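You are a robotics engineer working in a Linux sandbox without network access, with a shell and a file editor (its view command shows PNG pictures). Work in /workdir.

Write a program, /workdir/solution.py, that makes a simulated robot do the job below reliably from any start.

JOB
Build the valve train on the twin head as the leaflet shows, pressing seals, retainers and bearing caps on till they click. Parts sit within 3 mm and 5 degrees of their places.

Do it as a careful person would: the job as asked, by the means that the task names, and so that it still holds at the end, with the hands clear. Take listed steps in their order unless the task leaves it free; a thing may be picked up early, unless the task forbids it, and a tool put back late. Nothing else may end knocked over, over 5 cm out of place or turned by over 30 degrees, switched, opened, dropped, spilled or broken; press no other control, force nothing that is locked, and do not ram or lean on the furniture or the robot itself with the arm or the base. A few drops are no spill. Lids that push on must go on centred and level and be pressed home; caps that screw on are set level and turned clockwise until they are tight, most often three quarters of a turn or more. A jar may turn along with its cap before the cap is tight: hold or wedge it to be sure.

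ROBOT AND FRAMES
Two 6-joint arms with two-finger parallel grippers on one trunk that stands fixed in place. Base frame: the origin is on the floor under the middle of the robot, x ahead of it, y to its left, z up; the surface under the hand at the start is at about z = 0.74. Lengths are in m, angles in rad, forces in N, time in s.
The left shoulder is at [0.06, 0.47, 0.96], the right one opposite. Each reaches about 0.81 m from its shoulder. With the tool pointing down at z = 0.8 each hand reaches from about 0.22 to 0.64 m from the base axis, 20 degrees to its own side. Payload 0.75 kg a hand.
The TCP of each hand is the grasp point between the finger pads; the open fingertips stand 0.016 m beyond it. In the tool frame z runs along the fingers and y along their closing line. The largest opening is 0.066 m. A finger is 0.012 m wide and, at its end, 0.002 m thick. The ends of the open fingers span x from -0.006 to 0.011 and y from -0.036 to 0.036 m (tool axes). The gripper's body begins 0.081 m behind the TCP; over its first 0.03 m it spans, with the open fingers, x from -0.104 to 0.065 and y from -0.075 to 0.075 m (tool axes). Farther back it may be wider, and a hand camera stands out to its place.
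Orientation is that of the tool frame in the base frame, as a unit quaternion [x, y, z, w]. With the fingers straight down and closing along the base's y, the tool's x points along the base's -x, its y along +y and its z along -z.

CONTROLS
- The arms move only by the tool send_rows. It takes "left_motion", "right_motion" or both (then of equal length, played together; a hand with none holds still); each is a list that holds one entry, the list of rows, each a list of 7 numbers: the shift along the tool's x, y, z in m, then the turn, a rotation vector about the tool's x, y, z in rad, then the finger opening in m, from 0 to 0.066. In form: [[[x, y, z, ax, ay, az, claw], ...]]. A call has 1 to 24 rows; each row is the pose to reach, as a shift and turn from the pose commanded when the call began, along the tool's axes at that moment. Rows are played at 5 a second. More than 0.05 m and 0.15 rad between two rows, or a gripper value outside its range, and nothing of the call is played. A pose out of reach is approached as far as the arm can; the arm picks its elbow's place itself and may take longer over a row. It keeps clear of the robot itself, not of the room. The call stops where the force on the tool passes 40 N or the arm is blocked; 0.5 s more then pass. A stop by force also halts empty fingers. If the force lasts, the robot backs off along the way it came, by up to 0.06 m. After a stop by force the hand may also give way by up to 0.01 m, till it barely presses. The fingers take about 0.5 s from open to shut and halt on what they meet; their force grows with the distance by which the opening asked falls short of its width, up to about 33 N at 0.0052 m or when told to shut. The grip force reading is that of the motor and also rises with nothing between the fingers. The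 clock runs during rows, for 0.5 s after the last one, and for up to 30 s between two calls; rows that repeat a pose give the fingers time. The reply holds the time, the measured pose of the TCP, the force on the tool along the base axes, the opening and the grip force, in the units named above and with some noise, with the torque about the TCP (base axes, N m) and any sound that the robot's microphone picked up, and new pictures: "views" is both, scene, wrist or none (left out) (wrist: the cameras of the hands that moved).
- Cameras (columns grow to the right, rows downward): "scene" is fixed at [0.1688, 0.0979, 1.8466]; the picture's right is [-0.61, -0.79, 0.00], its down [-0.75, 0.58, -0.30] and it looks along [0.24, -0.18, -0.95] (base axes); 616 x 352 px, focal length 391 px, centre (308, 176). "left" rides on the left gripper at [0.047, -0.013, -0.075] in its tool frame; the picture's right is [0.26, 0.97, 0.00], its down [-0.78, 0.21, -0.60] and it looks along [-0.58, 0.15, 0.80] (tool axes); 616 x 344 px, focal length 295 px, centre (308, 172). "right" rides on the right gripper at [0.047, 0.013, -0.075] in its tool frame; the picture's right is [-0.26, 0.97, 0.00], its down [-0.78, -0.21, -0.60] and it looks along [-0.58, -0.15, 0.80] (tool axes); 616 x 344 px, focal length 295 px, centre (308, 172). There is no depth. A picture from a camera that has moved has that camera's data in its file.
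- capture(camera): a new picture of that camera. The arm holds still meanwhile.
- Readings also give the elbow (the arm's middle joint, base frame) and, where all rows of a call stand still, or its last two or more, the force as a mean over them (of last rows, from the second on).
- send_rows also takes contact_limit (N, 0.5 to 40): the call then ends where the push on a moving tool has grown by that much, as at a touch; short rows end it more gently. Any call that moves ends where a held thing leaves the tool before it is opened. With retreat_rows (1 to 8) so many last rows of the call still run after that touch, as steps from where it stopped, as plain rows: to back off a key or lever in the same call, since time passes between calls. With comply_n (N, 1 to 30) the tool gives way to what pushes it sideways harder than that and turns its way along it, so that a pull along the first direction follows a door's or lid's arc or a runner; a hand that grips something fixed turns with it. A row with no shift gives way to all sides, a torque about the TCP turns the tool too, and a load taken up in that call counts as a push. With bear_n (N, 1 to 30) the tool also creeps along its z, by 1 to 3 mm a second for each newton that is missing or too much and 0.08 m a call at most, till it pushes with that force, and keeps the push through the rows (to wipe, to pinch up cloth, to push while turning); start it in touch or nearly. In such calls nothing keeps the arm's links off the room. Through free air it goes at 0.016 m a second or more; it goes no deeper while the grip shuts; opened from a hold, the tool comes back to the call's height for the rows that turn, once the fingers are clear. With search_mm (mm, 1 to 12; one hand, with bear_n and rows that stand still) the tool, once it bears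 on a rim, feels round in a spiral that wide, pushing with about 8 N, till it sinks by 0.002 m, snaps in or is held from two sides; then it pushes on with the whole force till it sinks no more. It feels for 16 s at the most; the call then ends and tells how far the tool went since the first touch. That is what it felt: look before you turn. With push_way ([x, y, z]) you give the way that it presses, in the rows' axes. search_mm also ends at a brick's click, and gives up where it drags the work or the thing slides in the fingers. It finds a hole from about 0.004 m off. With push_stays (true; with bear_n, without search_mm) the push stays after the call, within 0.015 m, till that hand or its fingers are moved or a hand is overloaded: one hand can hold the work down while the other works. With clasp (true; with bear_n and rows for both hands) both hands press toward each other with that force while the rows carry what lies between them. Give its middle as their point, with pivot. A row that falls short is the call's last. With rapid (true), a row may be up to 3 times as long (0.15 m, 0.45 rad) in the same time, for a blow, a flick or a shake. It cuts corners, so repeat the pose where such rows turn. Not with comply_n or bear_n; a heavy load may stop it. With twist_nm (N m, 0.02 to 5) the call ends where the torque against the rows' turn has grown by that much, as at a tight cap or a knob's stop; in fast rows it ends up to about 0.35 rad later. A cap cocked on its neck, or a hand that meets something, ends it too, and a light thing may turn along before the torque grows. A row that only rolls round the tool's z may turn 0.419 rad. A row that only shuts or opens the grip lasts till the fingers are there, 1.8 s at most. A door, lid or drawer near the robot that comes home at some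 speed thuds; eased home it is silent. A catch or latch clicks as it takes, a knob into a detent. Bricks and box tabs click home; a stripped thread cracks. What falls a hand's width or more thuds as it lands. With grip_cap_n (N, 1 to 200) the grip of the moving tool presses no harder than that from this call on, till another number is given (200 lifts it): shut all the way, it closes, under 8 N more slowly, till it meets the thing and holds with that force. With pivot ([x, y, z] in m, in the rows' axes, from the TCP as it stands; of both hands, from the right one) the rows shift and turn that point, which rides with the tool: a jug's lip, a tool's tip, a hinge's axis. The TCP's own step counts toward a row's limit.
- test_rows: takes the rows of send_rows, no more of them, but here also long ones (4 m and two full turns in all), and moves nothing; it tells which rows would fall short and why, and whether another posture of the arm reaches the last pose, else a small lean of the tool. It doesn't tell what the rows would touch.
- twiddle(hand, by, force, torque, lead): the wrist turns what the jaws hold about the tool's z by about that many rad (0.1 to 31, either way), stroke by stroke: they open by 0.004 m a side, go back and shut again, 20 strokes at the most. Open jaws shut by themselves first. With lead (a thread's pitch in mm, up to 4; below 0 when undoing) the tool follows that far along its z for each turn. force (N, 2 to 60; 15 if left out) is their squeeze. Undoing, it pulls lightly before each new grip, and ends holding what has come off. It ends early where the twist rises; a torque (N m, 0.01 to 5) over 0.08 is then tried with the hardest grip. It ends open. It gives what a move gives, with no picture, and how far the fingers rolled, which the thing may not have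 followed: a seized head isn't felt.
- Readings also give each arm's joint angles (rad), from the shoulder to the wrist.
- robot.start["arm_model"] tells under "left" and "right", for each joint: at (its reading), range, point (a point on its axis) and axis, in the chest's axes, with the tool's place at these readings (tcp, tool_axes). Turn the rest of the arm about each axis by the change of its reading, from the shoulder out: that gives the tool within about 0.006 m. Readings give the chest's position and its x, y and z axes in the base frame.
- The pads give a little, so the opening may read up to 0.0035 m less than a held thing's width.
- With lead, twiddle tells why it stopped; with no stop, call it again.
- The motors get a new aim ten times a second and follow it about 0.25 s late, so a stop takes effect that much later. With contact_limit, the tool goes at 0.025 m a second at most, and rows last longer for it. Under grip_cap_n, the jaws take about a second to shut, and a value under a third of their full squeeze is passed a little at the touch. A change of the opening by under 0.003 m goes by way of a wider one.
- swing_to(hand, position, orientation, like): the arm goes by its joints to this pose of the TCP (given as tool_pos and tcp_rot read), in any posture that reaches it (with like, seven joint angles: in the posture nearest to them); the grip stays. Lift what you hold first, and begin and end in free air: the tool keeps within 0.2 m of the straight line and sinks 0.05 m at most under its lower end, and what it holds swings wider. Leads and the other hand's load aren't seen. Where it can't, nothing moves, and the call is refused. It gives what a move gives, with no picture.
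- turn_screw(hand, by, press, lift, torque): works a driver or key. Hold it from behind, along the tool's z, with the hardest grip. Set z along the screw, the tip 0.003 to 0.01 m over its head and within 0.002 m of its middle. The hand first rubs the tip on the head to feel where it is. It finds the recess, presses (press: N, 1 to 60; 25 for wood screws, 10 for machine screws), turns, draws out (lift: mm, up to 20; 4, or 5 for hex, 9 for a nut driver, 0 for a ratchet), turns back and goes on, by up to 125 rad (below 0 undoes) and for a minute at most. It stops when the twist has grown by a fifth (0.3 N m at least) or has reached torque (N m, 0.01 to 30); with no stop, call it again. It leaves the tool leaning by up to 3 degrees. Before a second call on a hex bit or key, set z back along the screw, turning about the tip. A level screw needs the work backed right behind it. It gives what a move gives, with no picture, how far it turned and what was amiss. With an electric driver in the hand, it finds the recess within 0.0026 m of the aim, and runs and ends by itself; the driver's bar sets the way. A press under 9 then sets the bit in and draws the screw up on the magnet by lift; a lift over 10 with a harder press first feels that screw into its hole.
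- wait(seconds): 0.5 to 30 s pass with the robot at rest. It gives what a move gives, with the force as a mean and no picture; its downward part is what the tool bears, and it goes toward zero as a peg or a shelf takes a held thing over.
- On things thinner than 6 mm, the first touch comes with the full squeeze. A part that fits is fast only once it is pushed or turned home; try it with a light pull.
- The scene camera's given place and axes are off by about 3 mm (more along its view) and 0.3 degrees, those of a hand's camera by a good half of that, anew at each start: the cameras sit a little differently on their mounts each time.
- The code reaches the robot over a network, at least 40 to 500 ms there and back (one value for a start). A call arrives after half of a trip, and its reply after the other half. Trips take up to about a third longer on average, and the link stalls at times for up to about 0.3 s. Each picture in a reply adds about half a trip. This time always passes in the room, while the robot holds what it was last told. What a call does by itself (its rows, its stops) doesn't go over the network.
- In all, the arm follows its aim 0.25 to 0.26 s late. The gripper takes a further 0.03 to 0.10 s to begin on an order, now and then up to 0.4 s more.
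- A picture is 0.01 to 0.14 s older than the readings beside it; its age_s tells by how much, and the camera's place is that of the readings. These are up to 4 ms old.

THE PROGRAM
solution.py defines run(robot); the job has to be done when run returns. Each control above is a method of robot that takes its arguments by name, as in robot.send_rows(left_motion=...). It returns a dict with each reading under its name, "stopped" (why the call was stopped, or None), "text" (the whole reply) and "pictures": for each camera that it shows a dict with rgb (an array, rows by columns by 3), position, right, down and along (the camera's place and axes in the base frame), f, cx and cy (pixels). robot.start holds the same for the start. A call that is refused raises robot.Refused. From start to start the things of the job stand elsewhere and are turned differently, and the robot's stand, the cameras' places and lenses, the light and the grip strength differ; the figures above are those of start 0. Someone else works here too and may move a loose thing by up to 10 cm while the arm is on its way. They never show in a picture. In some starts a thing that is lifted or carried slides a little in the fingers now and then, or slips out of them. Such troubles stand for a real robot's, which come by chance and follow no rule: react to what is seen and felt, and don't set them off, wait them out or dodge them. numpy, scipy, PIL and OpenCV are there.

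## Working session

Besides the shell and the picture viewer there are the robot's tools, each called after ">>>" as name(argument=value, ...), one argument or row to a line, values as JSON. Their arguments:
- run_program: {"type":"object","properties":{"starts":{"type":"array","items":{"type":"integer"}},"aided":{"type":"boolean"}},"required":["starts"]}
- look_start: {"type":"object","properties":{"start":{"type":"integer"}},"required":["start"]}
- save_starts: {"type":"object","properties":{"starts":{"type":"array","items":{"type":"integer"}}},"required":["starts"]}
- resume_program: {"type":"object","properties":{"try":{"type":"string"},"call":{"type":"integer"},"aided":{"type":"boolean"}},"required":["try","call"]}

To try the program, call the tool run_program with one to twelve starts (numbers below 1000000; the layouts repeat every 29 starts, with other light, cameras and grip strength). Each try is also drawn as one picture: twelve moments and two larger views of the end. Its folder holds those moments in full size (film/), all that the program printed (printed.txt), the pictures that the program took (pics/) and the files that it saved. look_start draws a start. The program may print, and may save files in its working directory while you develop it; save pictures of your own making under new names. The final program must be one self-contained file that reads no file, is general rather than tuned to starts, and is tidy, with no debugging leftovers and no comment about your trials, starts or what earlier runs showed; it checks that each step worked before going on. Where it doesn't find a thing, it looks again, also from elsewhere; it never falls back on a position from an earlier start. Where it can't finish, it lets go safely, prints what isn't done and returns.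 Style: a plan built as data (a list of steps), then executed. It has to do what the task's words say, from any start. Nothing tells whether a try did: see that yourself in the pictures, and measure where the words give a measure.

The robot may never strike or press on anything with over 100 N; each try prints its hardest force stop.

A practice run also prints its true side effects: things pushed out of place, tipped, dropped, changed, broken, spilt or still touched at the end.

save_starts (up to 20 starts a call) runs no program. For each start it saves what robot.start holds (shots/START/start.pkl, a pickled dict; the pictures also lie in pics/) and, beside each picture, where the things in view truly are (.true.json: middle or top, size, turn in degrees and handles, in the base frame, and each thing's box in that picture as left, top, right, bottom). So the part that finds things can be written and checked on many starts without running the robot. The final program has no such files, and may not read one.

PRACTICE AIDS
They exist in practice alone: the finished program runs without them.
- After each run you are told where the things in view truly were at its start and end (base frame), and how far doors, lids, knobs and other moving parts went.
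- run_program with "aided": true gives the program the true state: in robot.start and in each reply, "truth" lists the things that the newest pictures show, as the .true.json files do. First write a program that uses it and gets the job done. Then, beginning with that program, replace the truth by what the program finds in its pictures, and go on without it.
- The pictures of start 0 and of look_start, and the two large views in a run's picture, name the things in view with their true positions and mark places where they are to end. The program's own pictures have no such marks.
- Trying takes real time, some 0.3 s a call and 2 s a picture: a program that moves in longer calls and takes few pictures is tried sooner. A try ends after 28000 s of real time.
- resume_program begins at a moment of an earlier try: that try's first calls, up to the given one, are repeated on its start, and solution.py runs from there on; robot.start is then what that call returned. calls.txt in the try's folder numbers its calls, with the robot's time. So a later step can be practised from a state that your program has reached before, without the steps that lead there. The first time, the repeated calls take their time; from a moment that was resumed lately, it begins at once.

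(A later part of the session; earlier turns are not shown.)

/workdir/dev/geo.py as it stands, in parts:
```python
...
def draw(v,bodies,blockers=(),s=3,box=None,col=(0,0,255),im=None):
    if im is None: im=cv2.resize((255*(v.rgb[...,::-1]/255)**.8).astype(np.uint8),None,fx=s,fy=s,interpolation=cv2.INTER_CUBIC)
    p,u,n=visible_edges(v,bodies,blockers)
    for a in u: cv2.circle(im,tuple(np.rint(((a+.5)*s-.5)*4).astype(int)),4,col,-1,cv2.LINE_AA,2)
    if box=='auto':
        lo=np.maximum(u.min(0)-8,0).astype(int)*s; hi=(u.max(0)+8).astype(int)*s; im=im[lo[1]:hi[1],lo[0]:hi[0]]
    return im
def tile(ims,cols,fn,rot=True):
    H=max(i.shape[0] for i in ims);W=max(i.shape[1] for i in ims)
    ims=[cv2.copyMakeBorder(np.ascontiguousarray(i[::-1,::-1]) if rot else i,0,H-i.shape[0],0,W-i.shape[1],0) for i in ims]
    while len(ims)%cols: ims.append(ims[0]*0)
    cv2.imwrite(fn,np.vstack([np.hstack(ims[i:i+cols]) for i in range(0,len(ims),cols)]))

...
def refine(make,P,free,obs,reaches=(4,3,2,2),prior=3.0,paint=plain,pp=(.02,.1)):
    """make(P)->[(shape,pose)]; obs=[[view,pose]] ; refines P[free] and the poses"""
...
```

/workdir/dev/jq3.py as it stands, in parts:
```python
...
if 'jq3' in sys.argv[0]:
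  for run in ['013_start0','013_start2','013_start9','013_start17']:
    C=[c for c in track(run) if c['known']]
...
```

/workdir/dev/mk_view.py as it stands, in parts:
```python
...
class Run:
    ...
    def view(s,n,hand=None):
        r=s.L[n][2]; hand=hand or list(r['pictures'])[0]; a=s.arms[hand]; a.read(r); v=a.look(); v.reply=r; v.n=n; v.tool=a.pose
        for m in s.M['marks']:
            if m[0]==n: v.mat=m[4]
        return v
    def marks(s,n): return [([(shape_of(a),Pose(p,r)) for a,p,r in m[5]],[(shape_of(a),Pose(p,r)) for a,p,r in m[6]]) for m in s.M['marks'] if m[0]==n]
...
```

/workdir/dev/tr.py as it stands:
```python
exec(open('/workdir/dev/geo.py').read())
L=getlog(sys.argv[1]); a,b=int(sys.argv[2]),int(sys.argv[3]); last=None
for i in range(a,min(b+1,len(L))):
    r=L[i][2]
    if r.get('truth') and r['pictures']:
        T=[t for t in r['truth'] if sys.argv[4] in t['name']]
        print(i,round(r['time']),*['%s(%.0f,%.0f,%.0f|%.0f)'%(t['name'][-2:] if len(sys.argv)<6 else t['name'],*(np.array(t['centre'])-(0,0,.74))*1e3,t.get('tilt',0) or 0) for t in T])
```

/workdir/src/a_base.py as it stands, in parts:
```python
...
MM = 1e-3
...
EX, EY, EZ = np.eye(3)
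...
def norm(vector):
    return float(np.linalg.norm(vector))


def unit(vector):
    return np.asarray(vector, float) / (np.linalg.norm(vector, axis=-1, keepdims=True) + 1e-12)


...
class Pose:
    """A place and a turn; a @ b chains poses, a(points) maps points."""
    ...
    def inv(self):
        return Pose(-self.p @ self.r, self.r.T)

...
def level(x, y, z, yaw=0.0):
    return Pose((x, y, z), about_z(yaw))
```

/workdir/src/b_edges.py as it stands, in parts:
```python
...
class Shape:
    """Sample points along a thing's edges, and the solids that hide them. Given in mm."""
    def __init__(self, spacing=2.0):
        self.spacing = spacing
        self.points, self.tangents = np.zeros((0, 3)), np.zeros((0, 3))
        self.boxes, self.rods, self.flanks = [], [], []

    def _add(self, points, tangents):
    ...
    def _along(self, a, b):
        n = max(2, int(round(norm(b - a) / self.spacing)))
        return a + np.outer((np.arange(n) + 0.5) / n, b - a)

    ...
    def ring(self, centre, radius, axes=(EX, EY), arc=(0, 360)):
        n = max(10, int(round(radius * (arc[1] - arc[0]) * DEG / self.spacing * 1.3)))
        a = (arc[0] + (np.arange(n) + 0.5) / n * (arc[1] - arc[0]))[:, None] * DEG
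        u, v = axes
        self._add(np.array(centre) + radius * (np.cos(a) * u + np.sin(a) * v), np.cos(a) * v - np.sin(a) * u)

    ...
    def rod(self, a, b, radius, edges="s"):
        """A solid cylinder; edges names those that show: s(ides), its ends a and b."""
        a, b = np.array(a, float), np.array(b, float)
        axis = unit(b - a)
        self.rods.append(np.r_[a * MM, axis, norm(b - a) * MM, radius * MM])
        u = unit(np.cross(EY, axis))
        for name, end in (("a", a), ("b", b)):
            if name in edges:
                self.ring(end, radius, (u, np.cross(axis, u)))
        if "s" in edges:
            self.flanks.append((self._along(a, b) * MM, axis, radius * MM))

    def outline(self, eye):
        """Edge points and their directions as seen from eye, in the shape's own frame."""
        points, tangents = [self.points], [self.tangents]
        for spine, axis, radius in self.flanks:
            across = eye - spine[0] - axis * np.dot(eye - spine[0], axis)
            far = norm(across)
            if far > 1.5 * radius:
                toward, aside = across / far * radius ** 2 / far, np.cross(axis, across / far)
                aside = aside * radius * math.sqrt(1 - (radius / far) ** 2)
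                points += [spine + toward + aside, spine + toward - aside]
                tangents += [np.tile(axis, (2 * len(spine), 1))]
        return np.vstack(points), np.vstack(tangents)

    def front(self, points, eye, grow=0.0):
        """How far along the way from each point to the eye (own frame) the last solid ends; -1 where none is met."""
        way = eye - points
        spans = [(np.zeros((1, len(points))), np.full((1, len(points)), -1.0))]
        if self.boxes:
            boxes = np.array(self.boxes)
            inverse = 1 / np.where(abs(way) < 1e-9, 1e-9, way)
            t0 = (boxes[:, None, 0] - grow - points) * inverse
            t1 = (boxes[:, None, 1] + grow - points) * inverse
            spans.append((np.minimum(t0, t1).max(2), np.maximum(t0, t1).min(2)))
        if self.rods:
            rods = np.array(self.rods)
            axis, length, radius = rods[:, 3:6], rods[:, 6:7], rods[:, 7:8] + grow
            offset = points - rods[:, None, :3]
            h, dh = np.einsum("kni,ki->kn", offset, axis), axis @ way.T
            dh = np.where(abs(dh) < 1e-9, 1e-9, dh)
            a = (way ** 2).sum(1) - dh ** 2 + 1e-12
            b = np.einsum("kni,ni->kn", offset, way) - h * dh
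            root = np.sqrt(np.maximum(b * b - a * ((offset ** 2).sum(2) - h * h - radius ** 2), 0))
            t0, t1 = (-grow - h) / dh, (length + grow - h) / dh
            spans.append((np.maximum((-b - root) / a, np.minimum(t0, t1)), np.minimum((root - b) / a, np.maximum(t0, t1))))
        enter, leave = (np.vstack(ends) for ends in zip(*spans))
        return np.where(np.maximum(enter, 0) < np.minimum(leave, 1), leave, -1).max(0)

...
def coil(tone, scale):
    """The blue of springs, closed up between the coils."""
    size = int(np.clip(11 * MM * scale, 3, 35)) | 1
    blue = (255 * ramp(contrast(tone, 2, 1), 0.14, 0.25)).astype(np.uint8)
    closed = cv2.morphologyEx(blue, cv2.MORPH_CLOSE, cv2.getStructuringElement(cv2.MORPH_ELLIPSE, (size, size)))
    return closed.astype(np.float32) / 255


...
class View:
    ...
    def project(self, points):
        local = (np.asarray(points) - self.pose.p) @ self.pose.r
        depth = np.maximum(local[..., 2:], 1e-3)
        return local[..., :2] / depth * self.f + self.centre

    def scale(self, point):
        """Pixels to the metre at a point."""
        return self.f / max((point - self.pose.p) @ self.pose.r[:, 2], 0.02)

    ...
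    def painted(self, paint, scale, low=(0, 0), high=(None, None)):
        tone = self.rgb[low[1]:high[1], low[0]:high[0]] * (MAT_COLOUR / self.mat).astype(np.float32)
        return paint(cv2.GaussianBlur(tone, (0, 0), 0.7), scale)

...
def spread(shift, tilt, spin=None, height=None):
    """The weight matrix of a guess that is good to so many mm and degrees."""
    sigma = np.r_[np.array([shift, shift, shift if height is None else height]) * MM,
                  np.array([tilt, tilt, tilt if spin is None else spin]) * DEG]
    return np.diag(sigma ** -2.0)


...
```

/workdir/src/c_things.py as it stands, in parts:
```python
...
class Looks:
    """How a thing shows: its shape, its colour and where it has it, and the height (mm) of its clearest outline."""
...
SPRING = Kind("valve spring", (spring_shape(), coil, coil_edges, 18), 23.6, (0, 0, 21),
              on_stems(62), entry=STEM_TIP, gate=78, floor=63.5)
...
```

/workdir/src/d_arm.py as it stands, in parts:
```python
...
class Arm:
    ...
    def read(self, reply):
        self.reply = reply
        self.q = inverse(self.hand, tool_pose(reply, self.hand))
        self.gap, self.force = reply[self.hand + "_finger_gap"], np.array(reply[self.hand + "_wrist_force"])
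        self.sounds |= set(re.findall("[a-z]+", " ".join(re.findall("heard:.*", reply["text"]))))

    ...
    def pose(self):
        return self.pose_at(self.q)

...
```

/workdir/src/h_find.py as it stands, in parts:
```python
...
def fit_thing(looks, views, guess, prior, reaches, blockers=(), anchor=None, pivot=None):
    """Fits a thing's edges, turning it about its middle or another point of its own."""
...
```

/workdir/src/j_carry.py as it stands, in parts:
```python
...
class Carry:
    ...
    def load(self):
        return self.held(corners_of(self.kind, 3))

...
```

```bash
cd /workdir; export OMP_NUM_THREADS=1; python dev/tr.py 013_start0 540 790 cam x | awk 'NF>2' | cut -c1-130 | sed 's/camshaft rest([^)]*)//' ; awk -F'[][ ]' '$2>=548 && $2<=585' runs/013_start0/notes.txt | grep -v "centre\|travel" | cut -c1-110
```

```text
546 771 cam housing(475,-50,106|0) camshaft(445,-361,30|4) 
547 772 cam housing(475,-50,106|0) camshaft(445,-361,30|4) 
557 782 cam housing(475,-50,106|0) camshaft(445,-361,30|4) 
558 788 cam housing(475,-50,106|0) camshaft(445,-361,30|4) 
559 789 cam housing(475,-50,106|0) camshaft(445,-361,30|4) 
565 800 cam housing(475,-50,106|0) camshaft(445,-361,30|4) 
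566 801 cam housing(475,-50,106|0) camshaft(445,-361,30|4) 
575 810 cam housing(475,-50,106|0) camshaft(445,-361,30|4) 
577 818 cam housing(475,-50,106|0) camshaft(445,-361,30|4) 
578 822 cam housing(475,-50,106|0) camshaft(445,-361,30|4) 
584 830 cam housing(475,-50,106|0) camshaft(473,-61,150|3) 
585 832 cam housing(475,-50,106|0) camshaft(476,-65,138|4) 
599 845 cam housing(475,-50,106|0) camshaft(475,-65,127|6) 
600 850 cam housing(475,-50,106|0) camshaft(475,-65,127|6) 
601 851 cam housing(475,-50,106|0) camshaft(475,-65,127|6) 
607 862 cam housing(475,-50,106|0) camshaft(475,-65,127|6) 
608 864 cam housing(475,-50,106|0) camshaft(475,-65,127|6) 
616 887 cam housing(475,-50,106|0) camshaft(475,-63,127|18) 
617 888 cam housing(475,-50,106|0) camshaft(475,-63,127|18) 
630 915 cam housing(475,-50,106|0) camshaft(475,-63,127|21) 
631 917 cam housing(475,-50,106|0) camshaft(475,-63,127|21) 
642 946 cam housing(475,-50,106|0) camshaft(475,-63,127|23) 
648 952 cam housing(475,-50,106|0) camshaft(475,-63,127|23) 
649 954 cam housing(475,-50,106|0) camshaft(475,-63,127|23) 
655 964 cam housing(475,-50,106|0) camshaft(475,-63,127|23) 
656 965 cam housing(475,-50,106|0) camshaft(475,-63,127|23) 
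669 992 cam housing(475,-50,106|0) camshaft(475,-60,127|23) 
670 993 cam housing(475,-50,106|0) camshaft(475,-60,127|23) 
683 1020 cam housing(475,-50,106|0) camshaft(475,-60,127|29) 
684 1021 cam housing(475,-50,106|0) camshaft(475,-60,127|29) 
698 1051 cam housing(475,-50,106|0) camshaft(475,-58,127|26) 
704 1059 cam housing(475,-50,106|0) camshaft(475,-58,127|26) 
705 1060 cam housing(475,-50,106|0) camshaft(475,-58,127|26) 
709 1070 cam housing(475,-50,106|0) camshaft(475,-58,127|26) 
710 1071 cam housing(475,-50,106|0) camshaft(475,-58,127|26) 
724 1100 cam housing(475,-50,106|0) camshaft(475,-54,123|28) 
725 1101 cam housing(475,-50,106|0) camshaft(475,-54,123|28) 
740 1119 cam housing(475,-50,106|0) camshaft(475,-54,123|28) 
741 1121 cam housing(475,-50,106|0) camshaft(475,-54,123|28) 
757 1144 cam housing(475,-50,106|0) camshaft(475,-54,123|27) 
763 1151 cam housing(475,-50,106|0) camshaft(475,-54,123|27) 
764 1152 cam housing(475,-50,106|0) camshaft(475,-54,123|27) 
768 1160 cam housing(475,-50,106|0) camshaft(475,-54,123|27) 
769 1161 cam housing(475,-50,106|0) camshaft(475,-54,123|27) 
784 1175 cam housing(475,-50,106|0) camshaft(475,-54,123|27) 
786 1185 cam housing(475,-50,106|0) camshaft(475,-54,123|27) 
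787 1186 cam housing(475,-50,106|0) camshaft(475,-54,123|27) 
[550 775s] lower 16.18 [-0.2 -0.1 14.8] [ 11.2 -13.5  -1.9]
[551 776s] lower 12.25 [ 0.5 -1.2 13.9] [-1.8  1.   2.6]
[552 777s] lower 8.32 [ 0.4 -0.5  7.6] [ 1.  -0.5  2.5]
[553 778s] lower 4.38 [ 0.5 -0.5  4.1] [ 1.2 -0.8  2.3]
[557 782s] head 0.68 352.67 [-0.7 -0.   1.2  0.4  0.2  0.4]
[557 782s] confirm False 0.93 82.7 0.99 [ 1.5 -0.6 -1.6  0.  -0.3 -0. ]
[557 782s] == tappet left cost 3.92 tilt 30.0 0.77(397,416,12|0) to [21.  0. 86.]
[558 788s] spot 0.77(397,416,12|0) -> 0.58(398,417,11|2)
[558 788s] change [ 0.6  1.5 -0.3  2.4  1.  -0. ]
[559 789s] mouth 0.65 107.4 0.47 [-0.   0.3  0.1  1.4 -0.3 -0.3]
[561 791s] at [ 0.3 -0.9  0.5] [-5.   2.6  2.6]
[562 792s] shut 29.0 [0.1 0.3 0.5]
[565 800s] hold 0.72 91.34 [ 0.5  0.2 -1.2  1.1  2.3 -0.7]
[565 800s] head 0.58 234.04 [-0.8 -1.3 -0.4 -0.1  0.7 -0.3]
[566 801s] hold 0.87 111.97 [ 0.2 -0.1 -0.2  0.3  0.3 -0.2]
[566 801s] head 0.59 205.31 [ 0.7  0.5 -0.3 -0.5 -0.4 -0.3]
[567 802s] lower 20.97 [-0.1  0.4 20.4] [ 10.6 -13.4  -2.3]
[568 803s] lower 16.95 [-0.7  0.5 15.9] [-3.9  4.   1.9]
[569 804s] lower 12.93 [-0.3 -0.  12.4] [-6.5  7.9  0.4]
[570 804s] lower 8.91 [-0.6  0.   7.4] [ 3.7 -3.2  1.5]
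[571 805s] lower 4.89 [-0.1 -0.5  7.2] [-2.1  2.7  1.3]
[575 810s] head 0.56 187.43 [ 0.1 -0.4 -0.3 -0.1  0.4 -0.2]
[575 810s] confirm False 0.9 66.48 0.99 [ 0.8 -0.1  0.   0.4 -1.7  0. ]
[575 810s] == camshaft right cost 0.86 tilt 13.0 0.49(446,-358,32|0) to [  0.    0.  123.7]
[577 818s] spot 0.49(446,-358,32|0) -> 0.44(447,-354,30|1)
[577 818s] change [ 1.1  4.2 -2.2 -1.5  0.3 -0.1]
[578 822s] mouth 0.49 94.32 0.36 [-0.   0.   1.4 -0.2  0.  -0.2]
[581 825s] at [ 0.4 -0.3  0.6] [ 1.8  0.  -4.7]
[582 826s] shut 15.4 [ 0.3 -0.2  0.3]
[584 830s] hold 0.39 71.73 [-1.6  0.   0.9  0.   0.   0.1]
[584 830s] head 0.7 212.05 [-0.5 -1.9  0.8 -0.6 -0.  -0. ]
[585 832s] hold 0.37 68.91 [-0.6 -0.   0.3 -0.  -0.  -0.1]
[585 832s] head 0.68 208.12 [ 0.1  0.3 -0.2 -0.2  0.   0.1]
```

```bash
cd /workdir; export OMP_NUM_THREADS=1; python dev/mk_view.py 2 1.2 0 013_0:577,578,584,599 013_9:680,687 2>&1 | tail -1;  awk -F'[][ ]' '$2>=678 && $2<=703' runs/013_start9/notes.txt | grep -v "centre\|travel\|lower" | cut -c1-110
```

```text
IndexError: list index out of range
[678 922s] head 0.67 426.53 [-0.2  1.5  1.   0.2 -0.2 -0.1]
[678 922s] confirm False 0.56 38.05 1.0 [ 1.  -1.1 -0.4  0.1 -0.6 -0. ]
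[678 922s] == camshaft right cost 0.35 tilt 4.0 0.47(480,-386,30|0) to [  0.    0.  123.7]
[680 930s] spot 0.47(480,-386,30|0) -> 0.42(480,-385,31|1)
[680 930s] change [ 0.   0.5  0.5  1.1 -0.3 -0.1]
[681 933s] mouth 0.58 129.91 0.46 [-0.  -0.3 -0.  -1.2  0.4 -0.1]
[685 937s] at [-2.3  1.5 -0.8] [ 8.4  1.5 -3.6]
[686 938s] shut 15.4 [-1.7  1.7 -0.7]
[688 943s] hold 0.61 113.8 [ 0.9  0.1 -0.1  0.  -0.5  0.1]
[688 943s] head 0.75 181.1 [-0.1 -0.8  0.2 -0.7 -0.1 -0.3]
[689 944s] hold 0.66 123.47 [-0.1 -0.1  0.2 -0.  -0.  -0.1]
[689 944s] head 0.8 208.3 [-0.5 -0.1 -0.  -0.3  0.1  0.1]
[703 957s] head 0.69 473.35 [ 0.3 -0.6  0.4  0.2 -0.1  0.1]
[703 957s] confirm False 0.58 122.32 0.34 [ 0.4  1.  -2.5  0.5 -0.   0. ]
[703 957s] == bearing cap right cost 0.74 tilt 4.0 0.36(591,-191,10|1) to [ 98.2   0.  123.7]
```

```bash
cd /workdir; export OMP_NUM_THREADS=1; python dev/mk_view.py 2 1.25 0 013_0:577,578,584,599 013_9:680,681,688,703 2>&1 | tail -1
```

```text
(no output)
```

View /workdir/v/a.png

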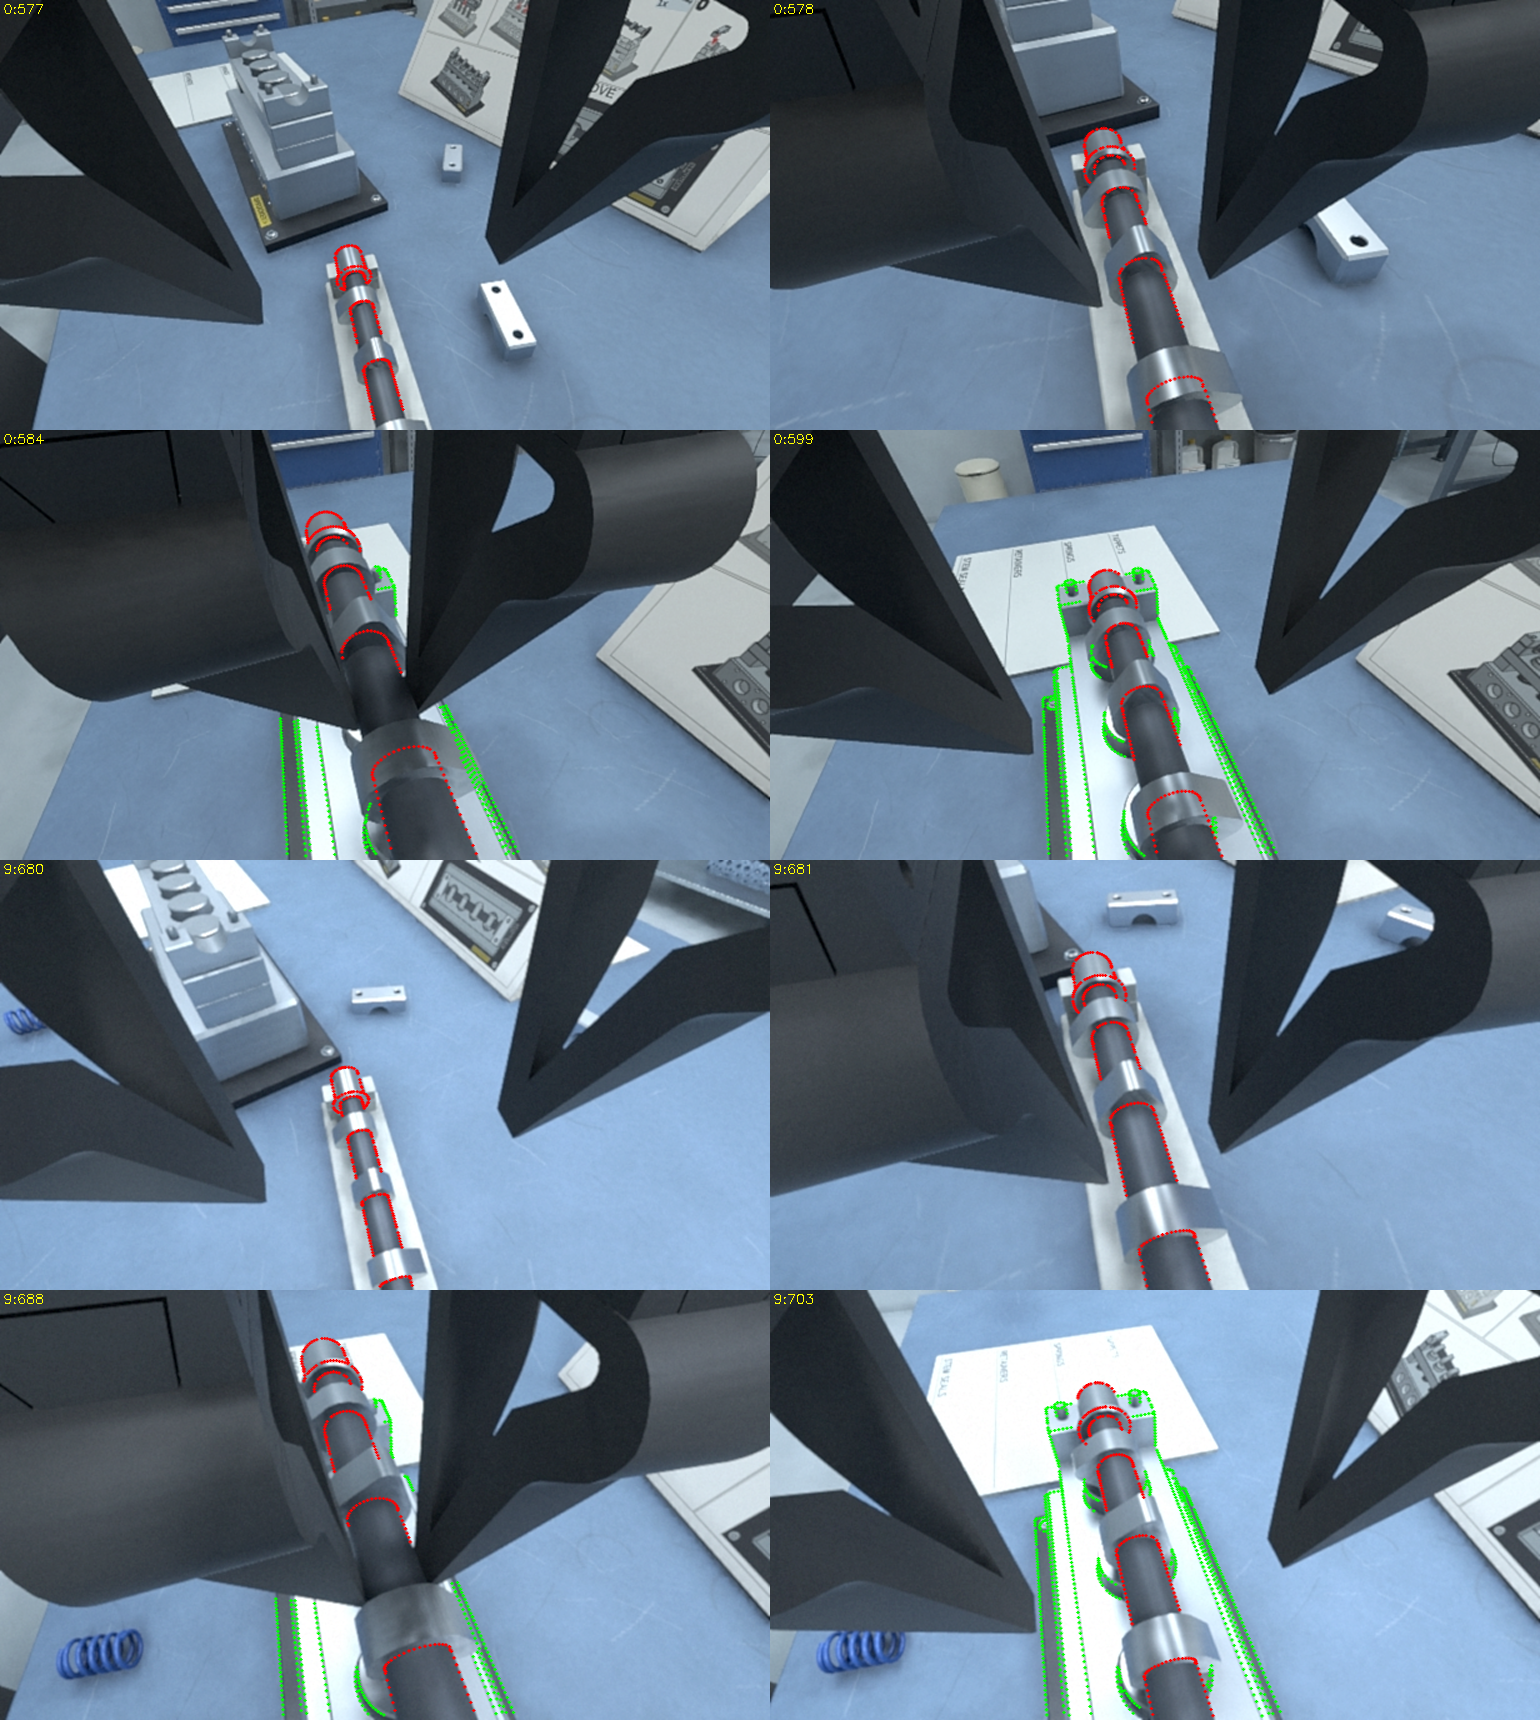

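```bash
cd /workdir; export OMP_NUM_THREADS=1; awk -F'[][ ]' '$2>=233 && $2<=268' runs/013_start9/notes.txt | grep -v "centre\|travel" | cut -c1-110; python dev/tr.py 013_start9 233 268 spring | cut -c1-200 | sed 's/er([^)]*)//g'; python -c "
import pickle,numpy as np
M=pickle.load(open('runs/013_start9/marks.pkl','rb')); print([(n,p,np.degrees(np.arctan2(r[1,0],r[0,0]))) for n,p,r in M['fixtures']],M['head'][0]); print([m[0] for m in M['marks'] if 160<m[0]<310])"
```

```text
[233 338s] head 0.71 378.87 [ 0.3  0.  -0.2 -0.2 -0.3  0. ]
[233 338s] confirm False 0.57 46.95 0.96 [ 2.8 -2.  -4.  -1.3 -2.1 -0. ]
[233 338s] == valve spring left cost 2.67 tilt 30.0 0.44(531,234,18|14) to [-21.   0.  62.]
[234 342s] spot 0.44(531,234,18|14) -> 0.67(536,231,18|4)
[234 342s] == valve spring left cost 2.91 tilt 30.0 0.67(536,231,18|4) to [-21.   0.  62.]
[235 347s] spot 0.67(536,231,18|4) -> 0.63(528,228,19|7)
[235 347s] change [-10.2  -4.    1.7  -3.7   8.   -0.5]
[236 348s] mouth 0.6 60.39 0.97 [ 1.9  2.3  2.1  2.8 -2.4  0. ]
[240 352s] at [-0.2  0.2  2. ] [15.4 -3.9 -4.6]
[241 353s] shut 23.0 [0.1 0.6 2.5]
[243 359s] hold 0.46 44.52 [ 2.2  0.3 -3.4  0.  -6.6 -0. ]
[243 359s] head 0.73 321.94 [ 3.   0.1  0.4  0.1 -0.4 -0.1]
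[244 360s] hold 0.54 53.11 [-0.4  0.2 -0.   0.  -2.9 -0. ]
[244 360s] head 0.77 305.23 [ 0.1 -0.3 -0.3  0.   0.1 -0.1]
[251 366s] lower 28.74 [-15.1  20.1  22.9] [-2.3  3.2  0.8]
[252 367s] lower 24.37 [-14.2  19.2  17.2] [ 0.9 -1.7 -0.4]
[253 368s] lower 20.0 [-14.7  17.4   9.8] [ 3.1 -3.9  1.3]
[254 369s] hold 0.39 37.27 [ 1.6  0.1 -3.2 -0.1 -4.7  0. ]
[254 369s] head 0.8 258.57 [-0.4  0.   0.3  0.1  0.3  0.1]
[261 375s] lower 9.72 [-25.   30.5  12.8] [-0.8  0.1  4.2]
[262 375s] lower 5.98 [-29.6  28.7   1.3] [ 3.  -7.6  6. ]
[263 376s] lower 2.24 [-29.1  28.7   1.4] [-7.   7.3  4.7]
[264 377s] lower -1.5 [-28.3  27.2   1.6] [-5.9  4.9  6.4]
[268 381s] head 0.72 395.05 [ 0.2 -0.  -0.2 -0.  -0.5  0. ]
[268 381s] confirm False 0.0 0.0 0.01 [0. 0. 0. 0. 0. 0.]
[268 381s] == valve spring left cost 5.8 tilt 45.96 0.51(282,320,11|88) to [21.  0. 62.]
233 338 ng(475,-37,80|0) ng(284,320,12|90) ng(534,235,24|0) ng(475,-163,80|0)   
234 342 ng(475,-37,80|0) ng(284,320,12|90) ng(534,235,24|0) ng(475,-163,80|0)   
235 347 ng(475,-37,80|0) ng(284,320,12|90) ng(534,235,24|0) ng(475,-163,80|0)   
236 348 ng(475,-37,80|0) ng(284,320,12|90) ng(534,235,24|0) ng(475,-163,80|0)   
243 359 ng(475,-37,80|0) ng(284,320,12|90) ng(465,-70,135|6) ng(475,-163,80|0)   
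244 360 ng(475,-37,80|0) ng(284,320,12|90) ng(464,-63,127|10) ng(475,-163,80|0)   
254 369 ng(475,-37,80|0) ng(284,320,12|90) ng(460,-61,92|13) ng(475,-163,80|0)   
268 381 ng(475,-37,80|0) ng(284,320,12|90) ng(441,-49,80|0) ng(475,-163,80|0)   
[('BOARD', array([0.44377846, 0.19789168, 0.74      ]), np.float64(89.28929946593843)), ('REST', array([ 0.48185634, -0.3797553 ,  0.74      ]), np.float64(-106.84531258323273))] [ 0.46972797 -0.10164641  0.74      ]
[162, 162, 164, 165, 172, 172, 173, 173, 187, 187, 201, 201, 203, 204, 209, 209, 210, 210, 224, 224, 233, 233, 234, 235, 236, 243, 243, 244, 244, 254, 254, 268, 268, 269, 270, 276, 276, 277, 277, 291, 291, 306, 306, 308, 309]
```

```bash
cd /workdir; export OMP_NUM_THREADS=1; python dev/mk_view.py 4 3 130x130 013_9:234,235,236,243,165,172,201,270,276,306 013_17:78,85 2>&1 | tail -1
```

```text
(no output)
```

View /workdir/v/a.png

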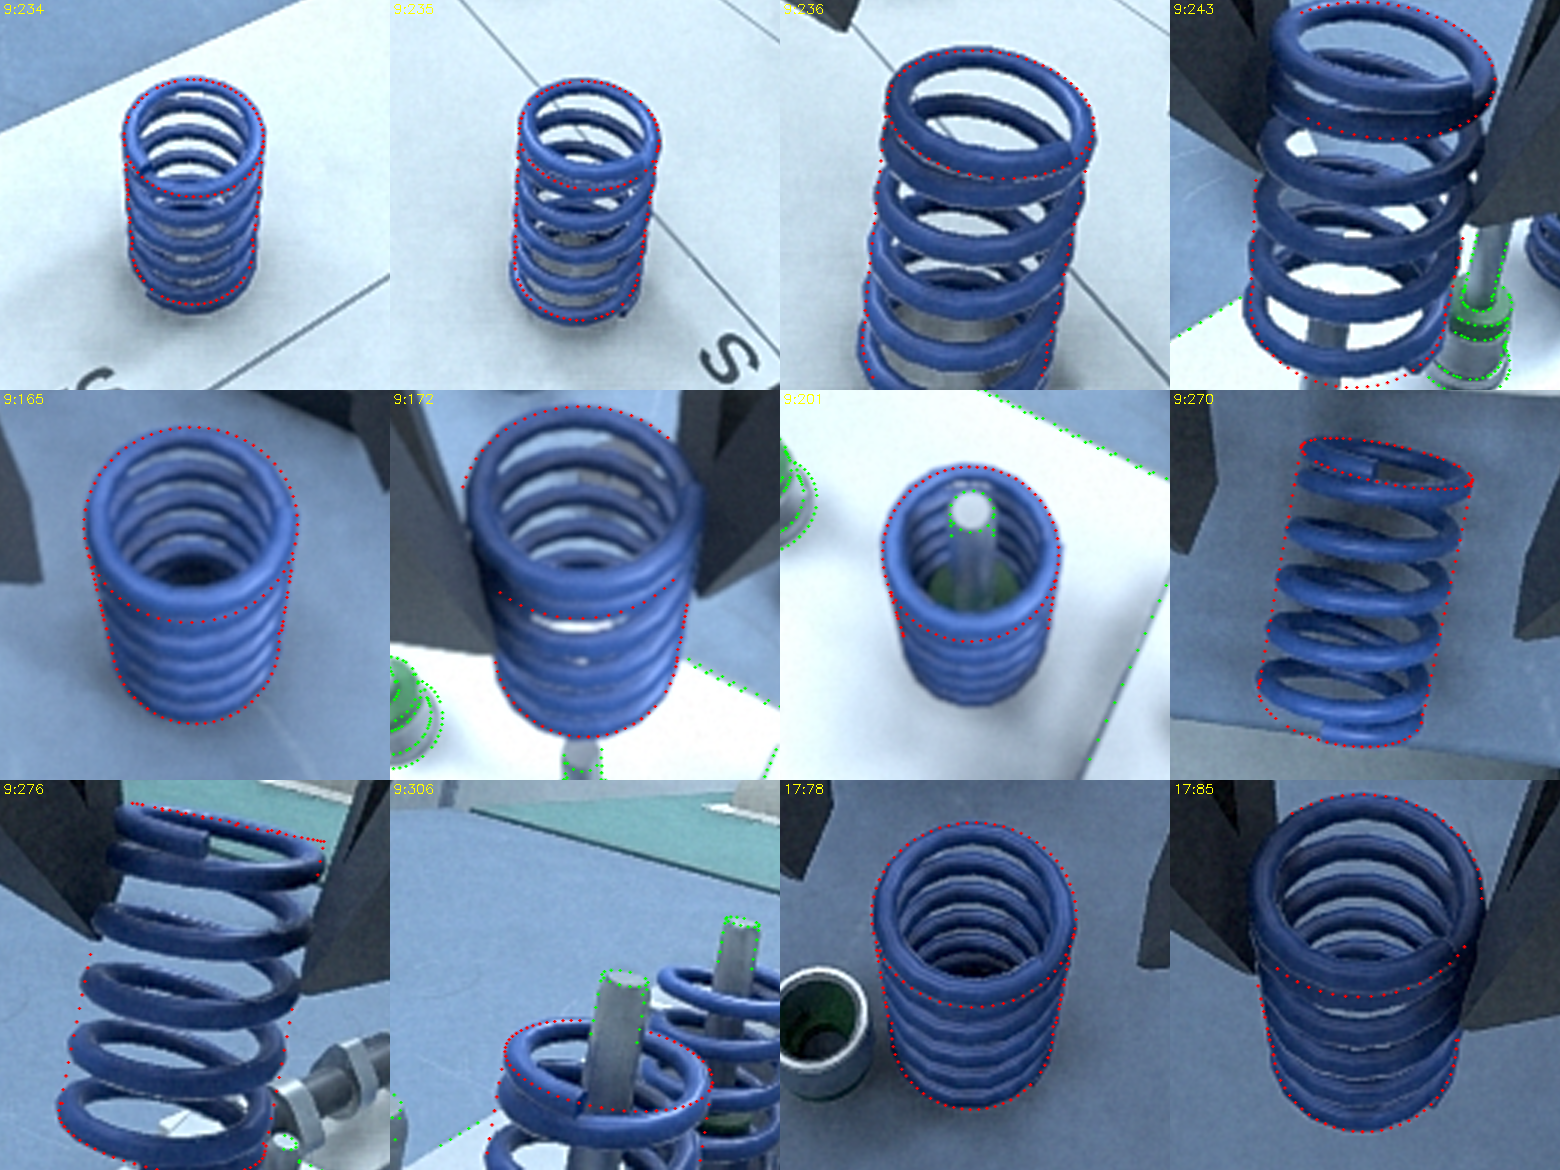

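```bash
cd /workdir; export OMP_NUM_THREADS=1; cp -r src old/src3; python - <<'E'
import re
s=open('src/a_base.py').read()
s=s.replace("""        self.boxes, self.rods, self.flanks = [], [], []
""","""        self.boxes, self.rods, self.flanks = [], [], np.zeros((0, 7))
""")
s=s.replace("""        u = unit(np.cross(EY, axis))
        for name, end in (("a", a), ("b", b)):
            if name in edges:
                self.ring(end, radius, (u, np.cross(axis, u)))
        if "s" in edges:
            self.flanks.append((self._along(a, b) * MM, axis, radius * MM))
""","""        u = unit(np.cross(EY, axis))
        for name, end in (("a", a), ("b", b)):
            if name in edges:
                self.ring(end, radius, (u, np.cross(axis, u)))
        if "s" in edges:
            self.flanks = np.vstack([self.flanks, *(np.r_[point * MM, axis, radius * MM] for point in self._along(a, b))])
""")
a=s.index("        points, tangents = [self.points], [self.tangents]"); b=s.index("    def front(")
s=s[:a]+"""        across = eye - self.flanks[:, :3]
        across -= self.flanks[:, 3:6] * (across * self.flanks[:, 3:6]).sum(1, keepdims=True)
        seen = np.linalg.norm(across, axis=1) > 1.5 * self.flanks[:, 6]
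        across, (spine, axis, radius) = across[seen], np.split(self.flanks[seen], (3, 6), 1)
        sine = radius / np.linalg.norm(across, axis=1, keepdims=True)
        toward, aside = unit(across) * radius * sine, np.cross(axis, unit(across)) * radius * np.sqrt(1 - sine ** 2)
        return np.vstack([self.points, spine + toward + aside, spine + toward - aside]), np.vstack([self.tangents, axis, axis])

"""+s[b:]
open('src/a_base.py','w').write(s)
E
ls src; grep -n "flanks" -r src dev | grep -v a_base
cat > dev/m_spring.py <<'E'
exec(open('/workdir/dev/mk_view.py').read())
def helix(P,hand=1):
    S=Shape(9); t=np.linspace(0,6,97); z=np.interp(t,[0,P['a'],6-P['a'],6],[P['z0'],P['z1'],36-P['z1'],36-P['z0']])
    p=np.c_[P['R']*np.cos(2*np.pi*t),hand*P['R']*np.sin(2*np.pi*t),z]
    for a,b in zip(p,p[1:]): S.rod(a,b,P['r'])
    return S
P=dict(a=.75,z0=1.5,z1=3.8,R=10.4,r=1.5)
obs=[]
for run,calls in (('013_start9',(236,165,172,270,276)),('013_start17',(78,85))):
    R=Run(run)
    for n in calls:
        v=R.view(n); pose=[B for B,K in R.marks(n) if B[0][0] is SPRING.shape][0][0][1]; res=[]
        for hand in (1,-1):
            H=Looks(helix(P,hand),coil,plain,18); H.middle=SPRING.middle
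            f=max((fit_thing(H,[v],pose@level(0,0,0,k*np.pi/6),spread(3,6,20),(6,4,3,2,2)) for k in range(12)),key=lambda f:f.share); res.append(f)
        print(run,n,[round(f.share,2) for f in res]); obs.append([v,res[0].pose])
P=refine(lambda P:[(helix(P),Pose())],P,['a','z0','z1','R','r'],obs,reaches=(4,3,3,2,2,2,2),prior=.5)
tile([cv2.resize(draw(v,[(helix(P),p)],s=3,box='auto'),(380,460)) for v,p in obs],4,'v/a.png')
E
time python dev/m_spring.py
```

```text
a_base.py
b_edges.py
b_hand.py
c_things.py
d_arm.py
e_space.py
f_head.py
g_world.py
h_find.py
i_place.py
j_carry.py
k_plan.py
src/b_edges.py:11:        self.boxes, self.rods, self.flanks = [], [], []
src/b_edges.py:59:            self.flanks.append((self._along(a, b) * MM, axis, radius * MM))
src/b_edges.py:64:        for spine, axis, radius in self.flanks:
013_start9 236 [np.float64(0.47), np.float64(0.42)]
013_start9 165 [np.float64(0.58), np.float64(0.58)]
013_start9 172 [np.float64(0.52), np.float64(0.51)]
013_start9 270 [np.float64(0.43), np.float64(0.41)]
013_start9 276 [np.float64(0.42), np.float64(0.39)]
013_start17 78 [np.float64(0.63), np.float64(0.59)]
013_start17 85 [np.float64(0.56), np.float64(0.58)]
a=0.59(0.01) z0=2.43(0.32) z1=2.46(0.31) R=9.79(0.20) r=1.27(0.03) hit 0.55Traceback (most recent call last):
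  File "<stdin>", line 19, in <module>
ValueError: substring not found

real	0m10.184s
user	0m9.430s
sys	0m0.748s
```

```bash
cd /workdir; export OMP_NUM_THREADS=1; python - <<'E'
s=open('src/b_edges.py').read()
s=s.replace("""        self.boxes, self.rods, self.flanks = [], [], []
""","""        self.boxes, self.rods, self.flanks = [], [], np.zeros((0, 7))
""")
s=s.replace("""            self.flanks.append((self._along(a, b) * MM, axis, radius * MM))
""","""            self.flanks = np.vstack([self.flanks, *(np.r_[point * MM, axis, radius * MM] for point in self._along(a, b))])
""")
a=s.index("        points, tangents = [self.points], [self.tangents]"); b=s.index("    def front(")
s=s[:a]+"""        across = eye - self.flanks[:, :3]
        across -= self.flanks[:, 3:6] * (across * self.flanks[:, 3:6]).sum(1, keepdims=True)
        seen = np.linalg.norm(across, axis=1) > 1.5 * self.flanks[:, 6]
        across, (spine, axis, radius) = across[seen], np.split(self.flanks[seen], (3, 6), 1)
        sine = radius / np.linalg.norm(across, axis=1, keepdims=True)
        toward, aside = unit(across) * radius * sine, np.cross(axis, unit(across)) * radius * np.sqrt(1 - sine ** 2)
        return np.vstack([self.points, spine + toward + aside, spine + toward - aside]), np.vstack([self.tangents, axis, axis])

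"""+s[b:]
open('src/b_edges.py','w').write(s)
E
python - <<'E'
exec(open('/workdir/dev/mk_view.py').read())
R=Run('013_start9'); ims=[]
for n in (270,276,243):
    v=R.view(n); pose=[B for B,K in R.marks(n) if B[0][0] is SPRING.shape][0][0][1]
    # unroll: radius 11.3 cylinder, azimuth vs z
    eye=pose.inv(v.pose.p); a0=math.atan2(eye[1],eye[0]); A,Z=np.meshgrid(a0+np.linspace(-1.6,1.6,400),np.linspace(42,-6,576))
    pts=pose(np.dstack([10.4*np.cos(A),10.4*np.sin(A),Z])*MM); im=cv2.remap(v.rgb[...,::-1],v.project(pts).astype(np.float32),None,cv2.INTER_CUBIC)
    for z in range(0,37,3): cv2.putText(im,f'-{z}',(0,int((42-z)*12)+4),0,.4,(0,255,255),1)
    ims.append(im)
tile(ims,3,'v/a.png',rot=False)
E
```

```text
(no output)
```

View /workdir/v/a.png

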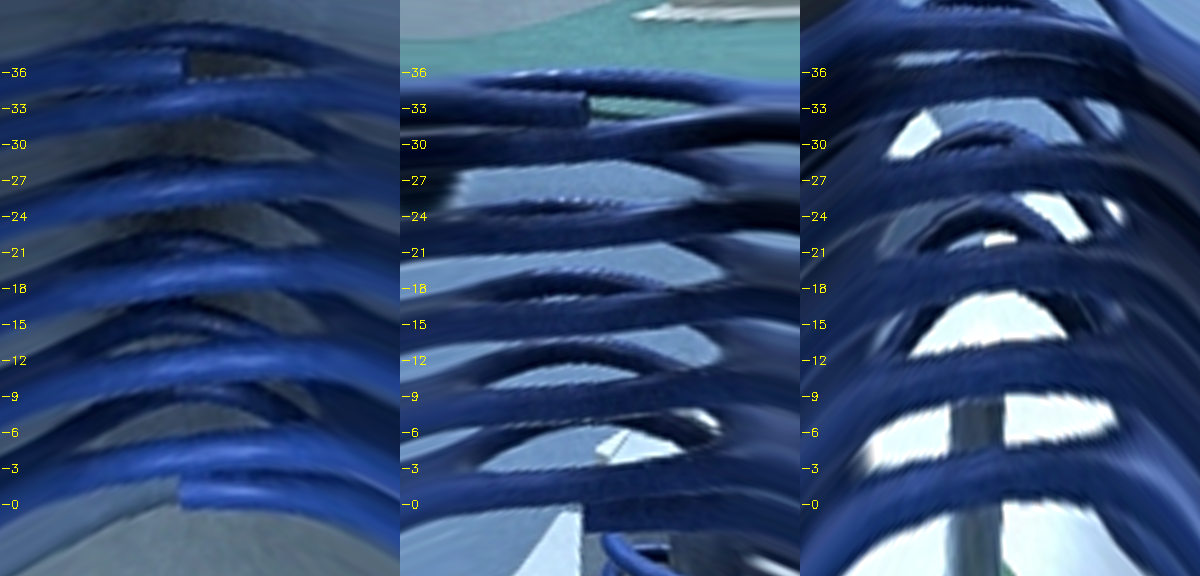

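```bash
cd /workdir; export OMP_NUM_THREADS=1; sed -i "s/^P=dict(a=.75.*/P=dict(a=1,z0=1.4,z1=4.1,R=10.4,r=1.45)/; s/for hand in (1,-1)/for hand in (1,)/" dev/m_spring.py; time python dev/m_spring.py
```

```text
013_start9 236 [np.float64(0.55)]
013_start9 165 [np.float64(0.6)]
013_start9 172 [np.float64(0.53)]
013_start9 270 [np.float64(0.56)]
013_start9 276 [np.float64(0.56)]
013_start17 78 [np.float64(0.6)]
013_start17 85 [np.float64(0.63)]
a=0.69(0.01) z0=2.35(0.32) z1=2.78(0.31) R=9.89(0.20) r=1.25(0.03) hit 0.53
real	0m5.400s
user	0m4.747s
sys	0m0.648s
```

View /workdir/v/a.png

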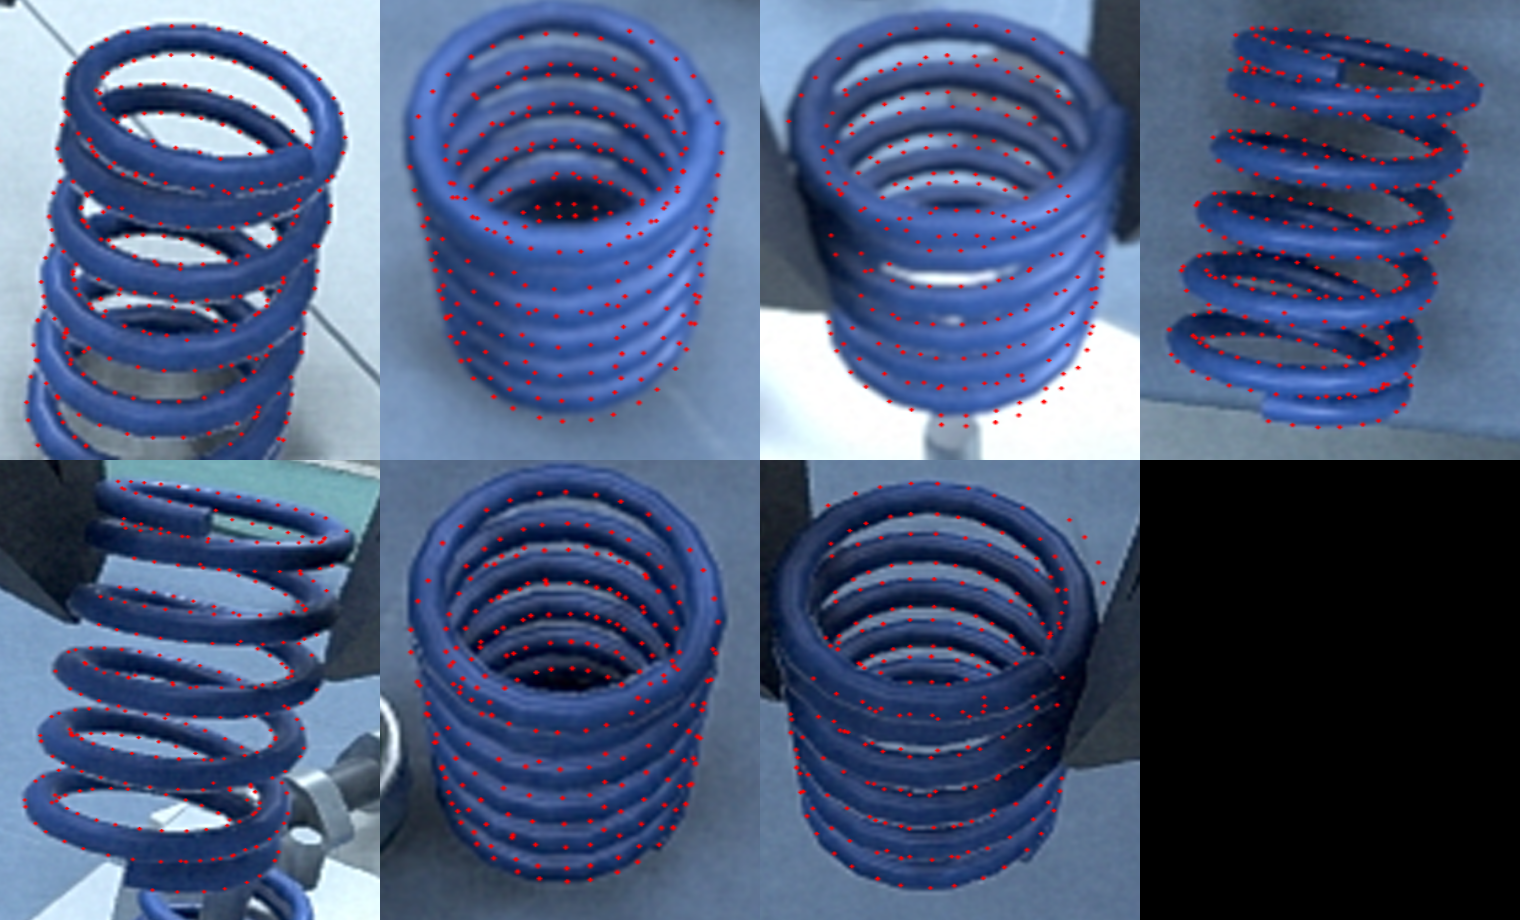

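```bash
cd /workdir; export OMP_NUM_THREADS=1; cat > /tmp/a.py <<'E'
exec(open('/workdir/dev/mk_view.py').read())
ims=[]
for run,calls in (('013_start9',(234,236,165,172,243,201)),('013_start17',(85,)),('013_start2',(187,216))):
    R=Run(run)
    for n in calls:
        try: v=R.view(n); pose=[B for B,K in R.marks(n) if B[0][0] is SPRING.shape][0][0][1]
        except Exception: continue
        c=np.clip(v.project(pose(SPRING.middle)),80,(536,264)).astype(int); t=v.painted(plain,1)[c[1]-80:c[1]+80,c[0]-80:c[0]+80]
        L=t@np.float32([.55,-1,.455]); m=coil(t,v.scale(pose.p))
        g=lambda x:np.repeat(np.clip(x,0,255).astype(np.uint8)[...,None],3,2)
        ims.append(np.vstack([np.clip(t[...,::-1],0,255).astype(np.uint8),g(L*6+60),g(m*255)]))
        print(n,v.mat,np.percentile(L,[5,30,50,70,95]))
tile(ims,9,'v/a.png')
E
python /tmp/a.py
```

```text
234 [112. 152. 199.] [-10.64  -5.9   -3.22  -0.31  10.39]
236 [108. 142. 181.] [-6.21 -4.83 -3.89 -0.9  12.07]
165 [114. 148. 190.] [-0.29  0.78  1.3   1.96 15.03]
172 [135. 175. 221.] [-6.59  0.13  0.9   1.94 13.27]
243 [107. 145. 188.] [-6.23  0.02  1.12  3.69  9.86]
201 [123. 161. 205.] [-9.15 -3.17 -0.7   0.37 12.39]
85 [ 79. 105. 139.] [-1.2   0.22  0.98  2.38 10.7 ]
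187 [ 94. 118. 150.] [-1.62 -0.19  0.66  1.46 11.84]
216 [106. 135. 170.] [-3.99 -2.4  -1.    0.4  11.47]
```

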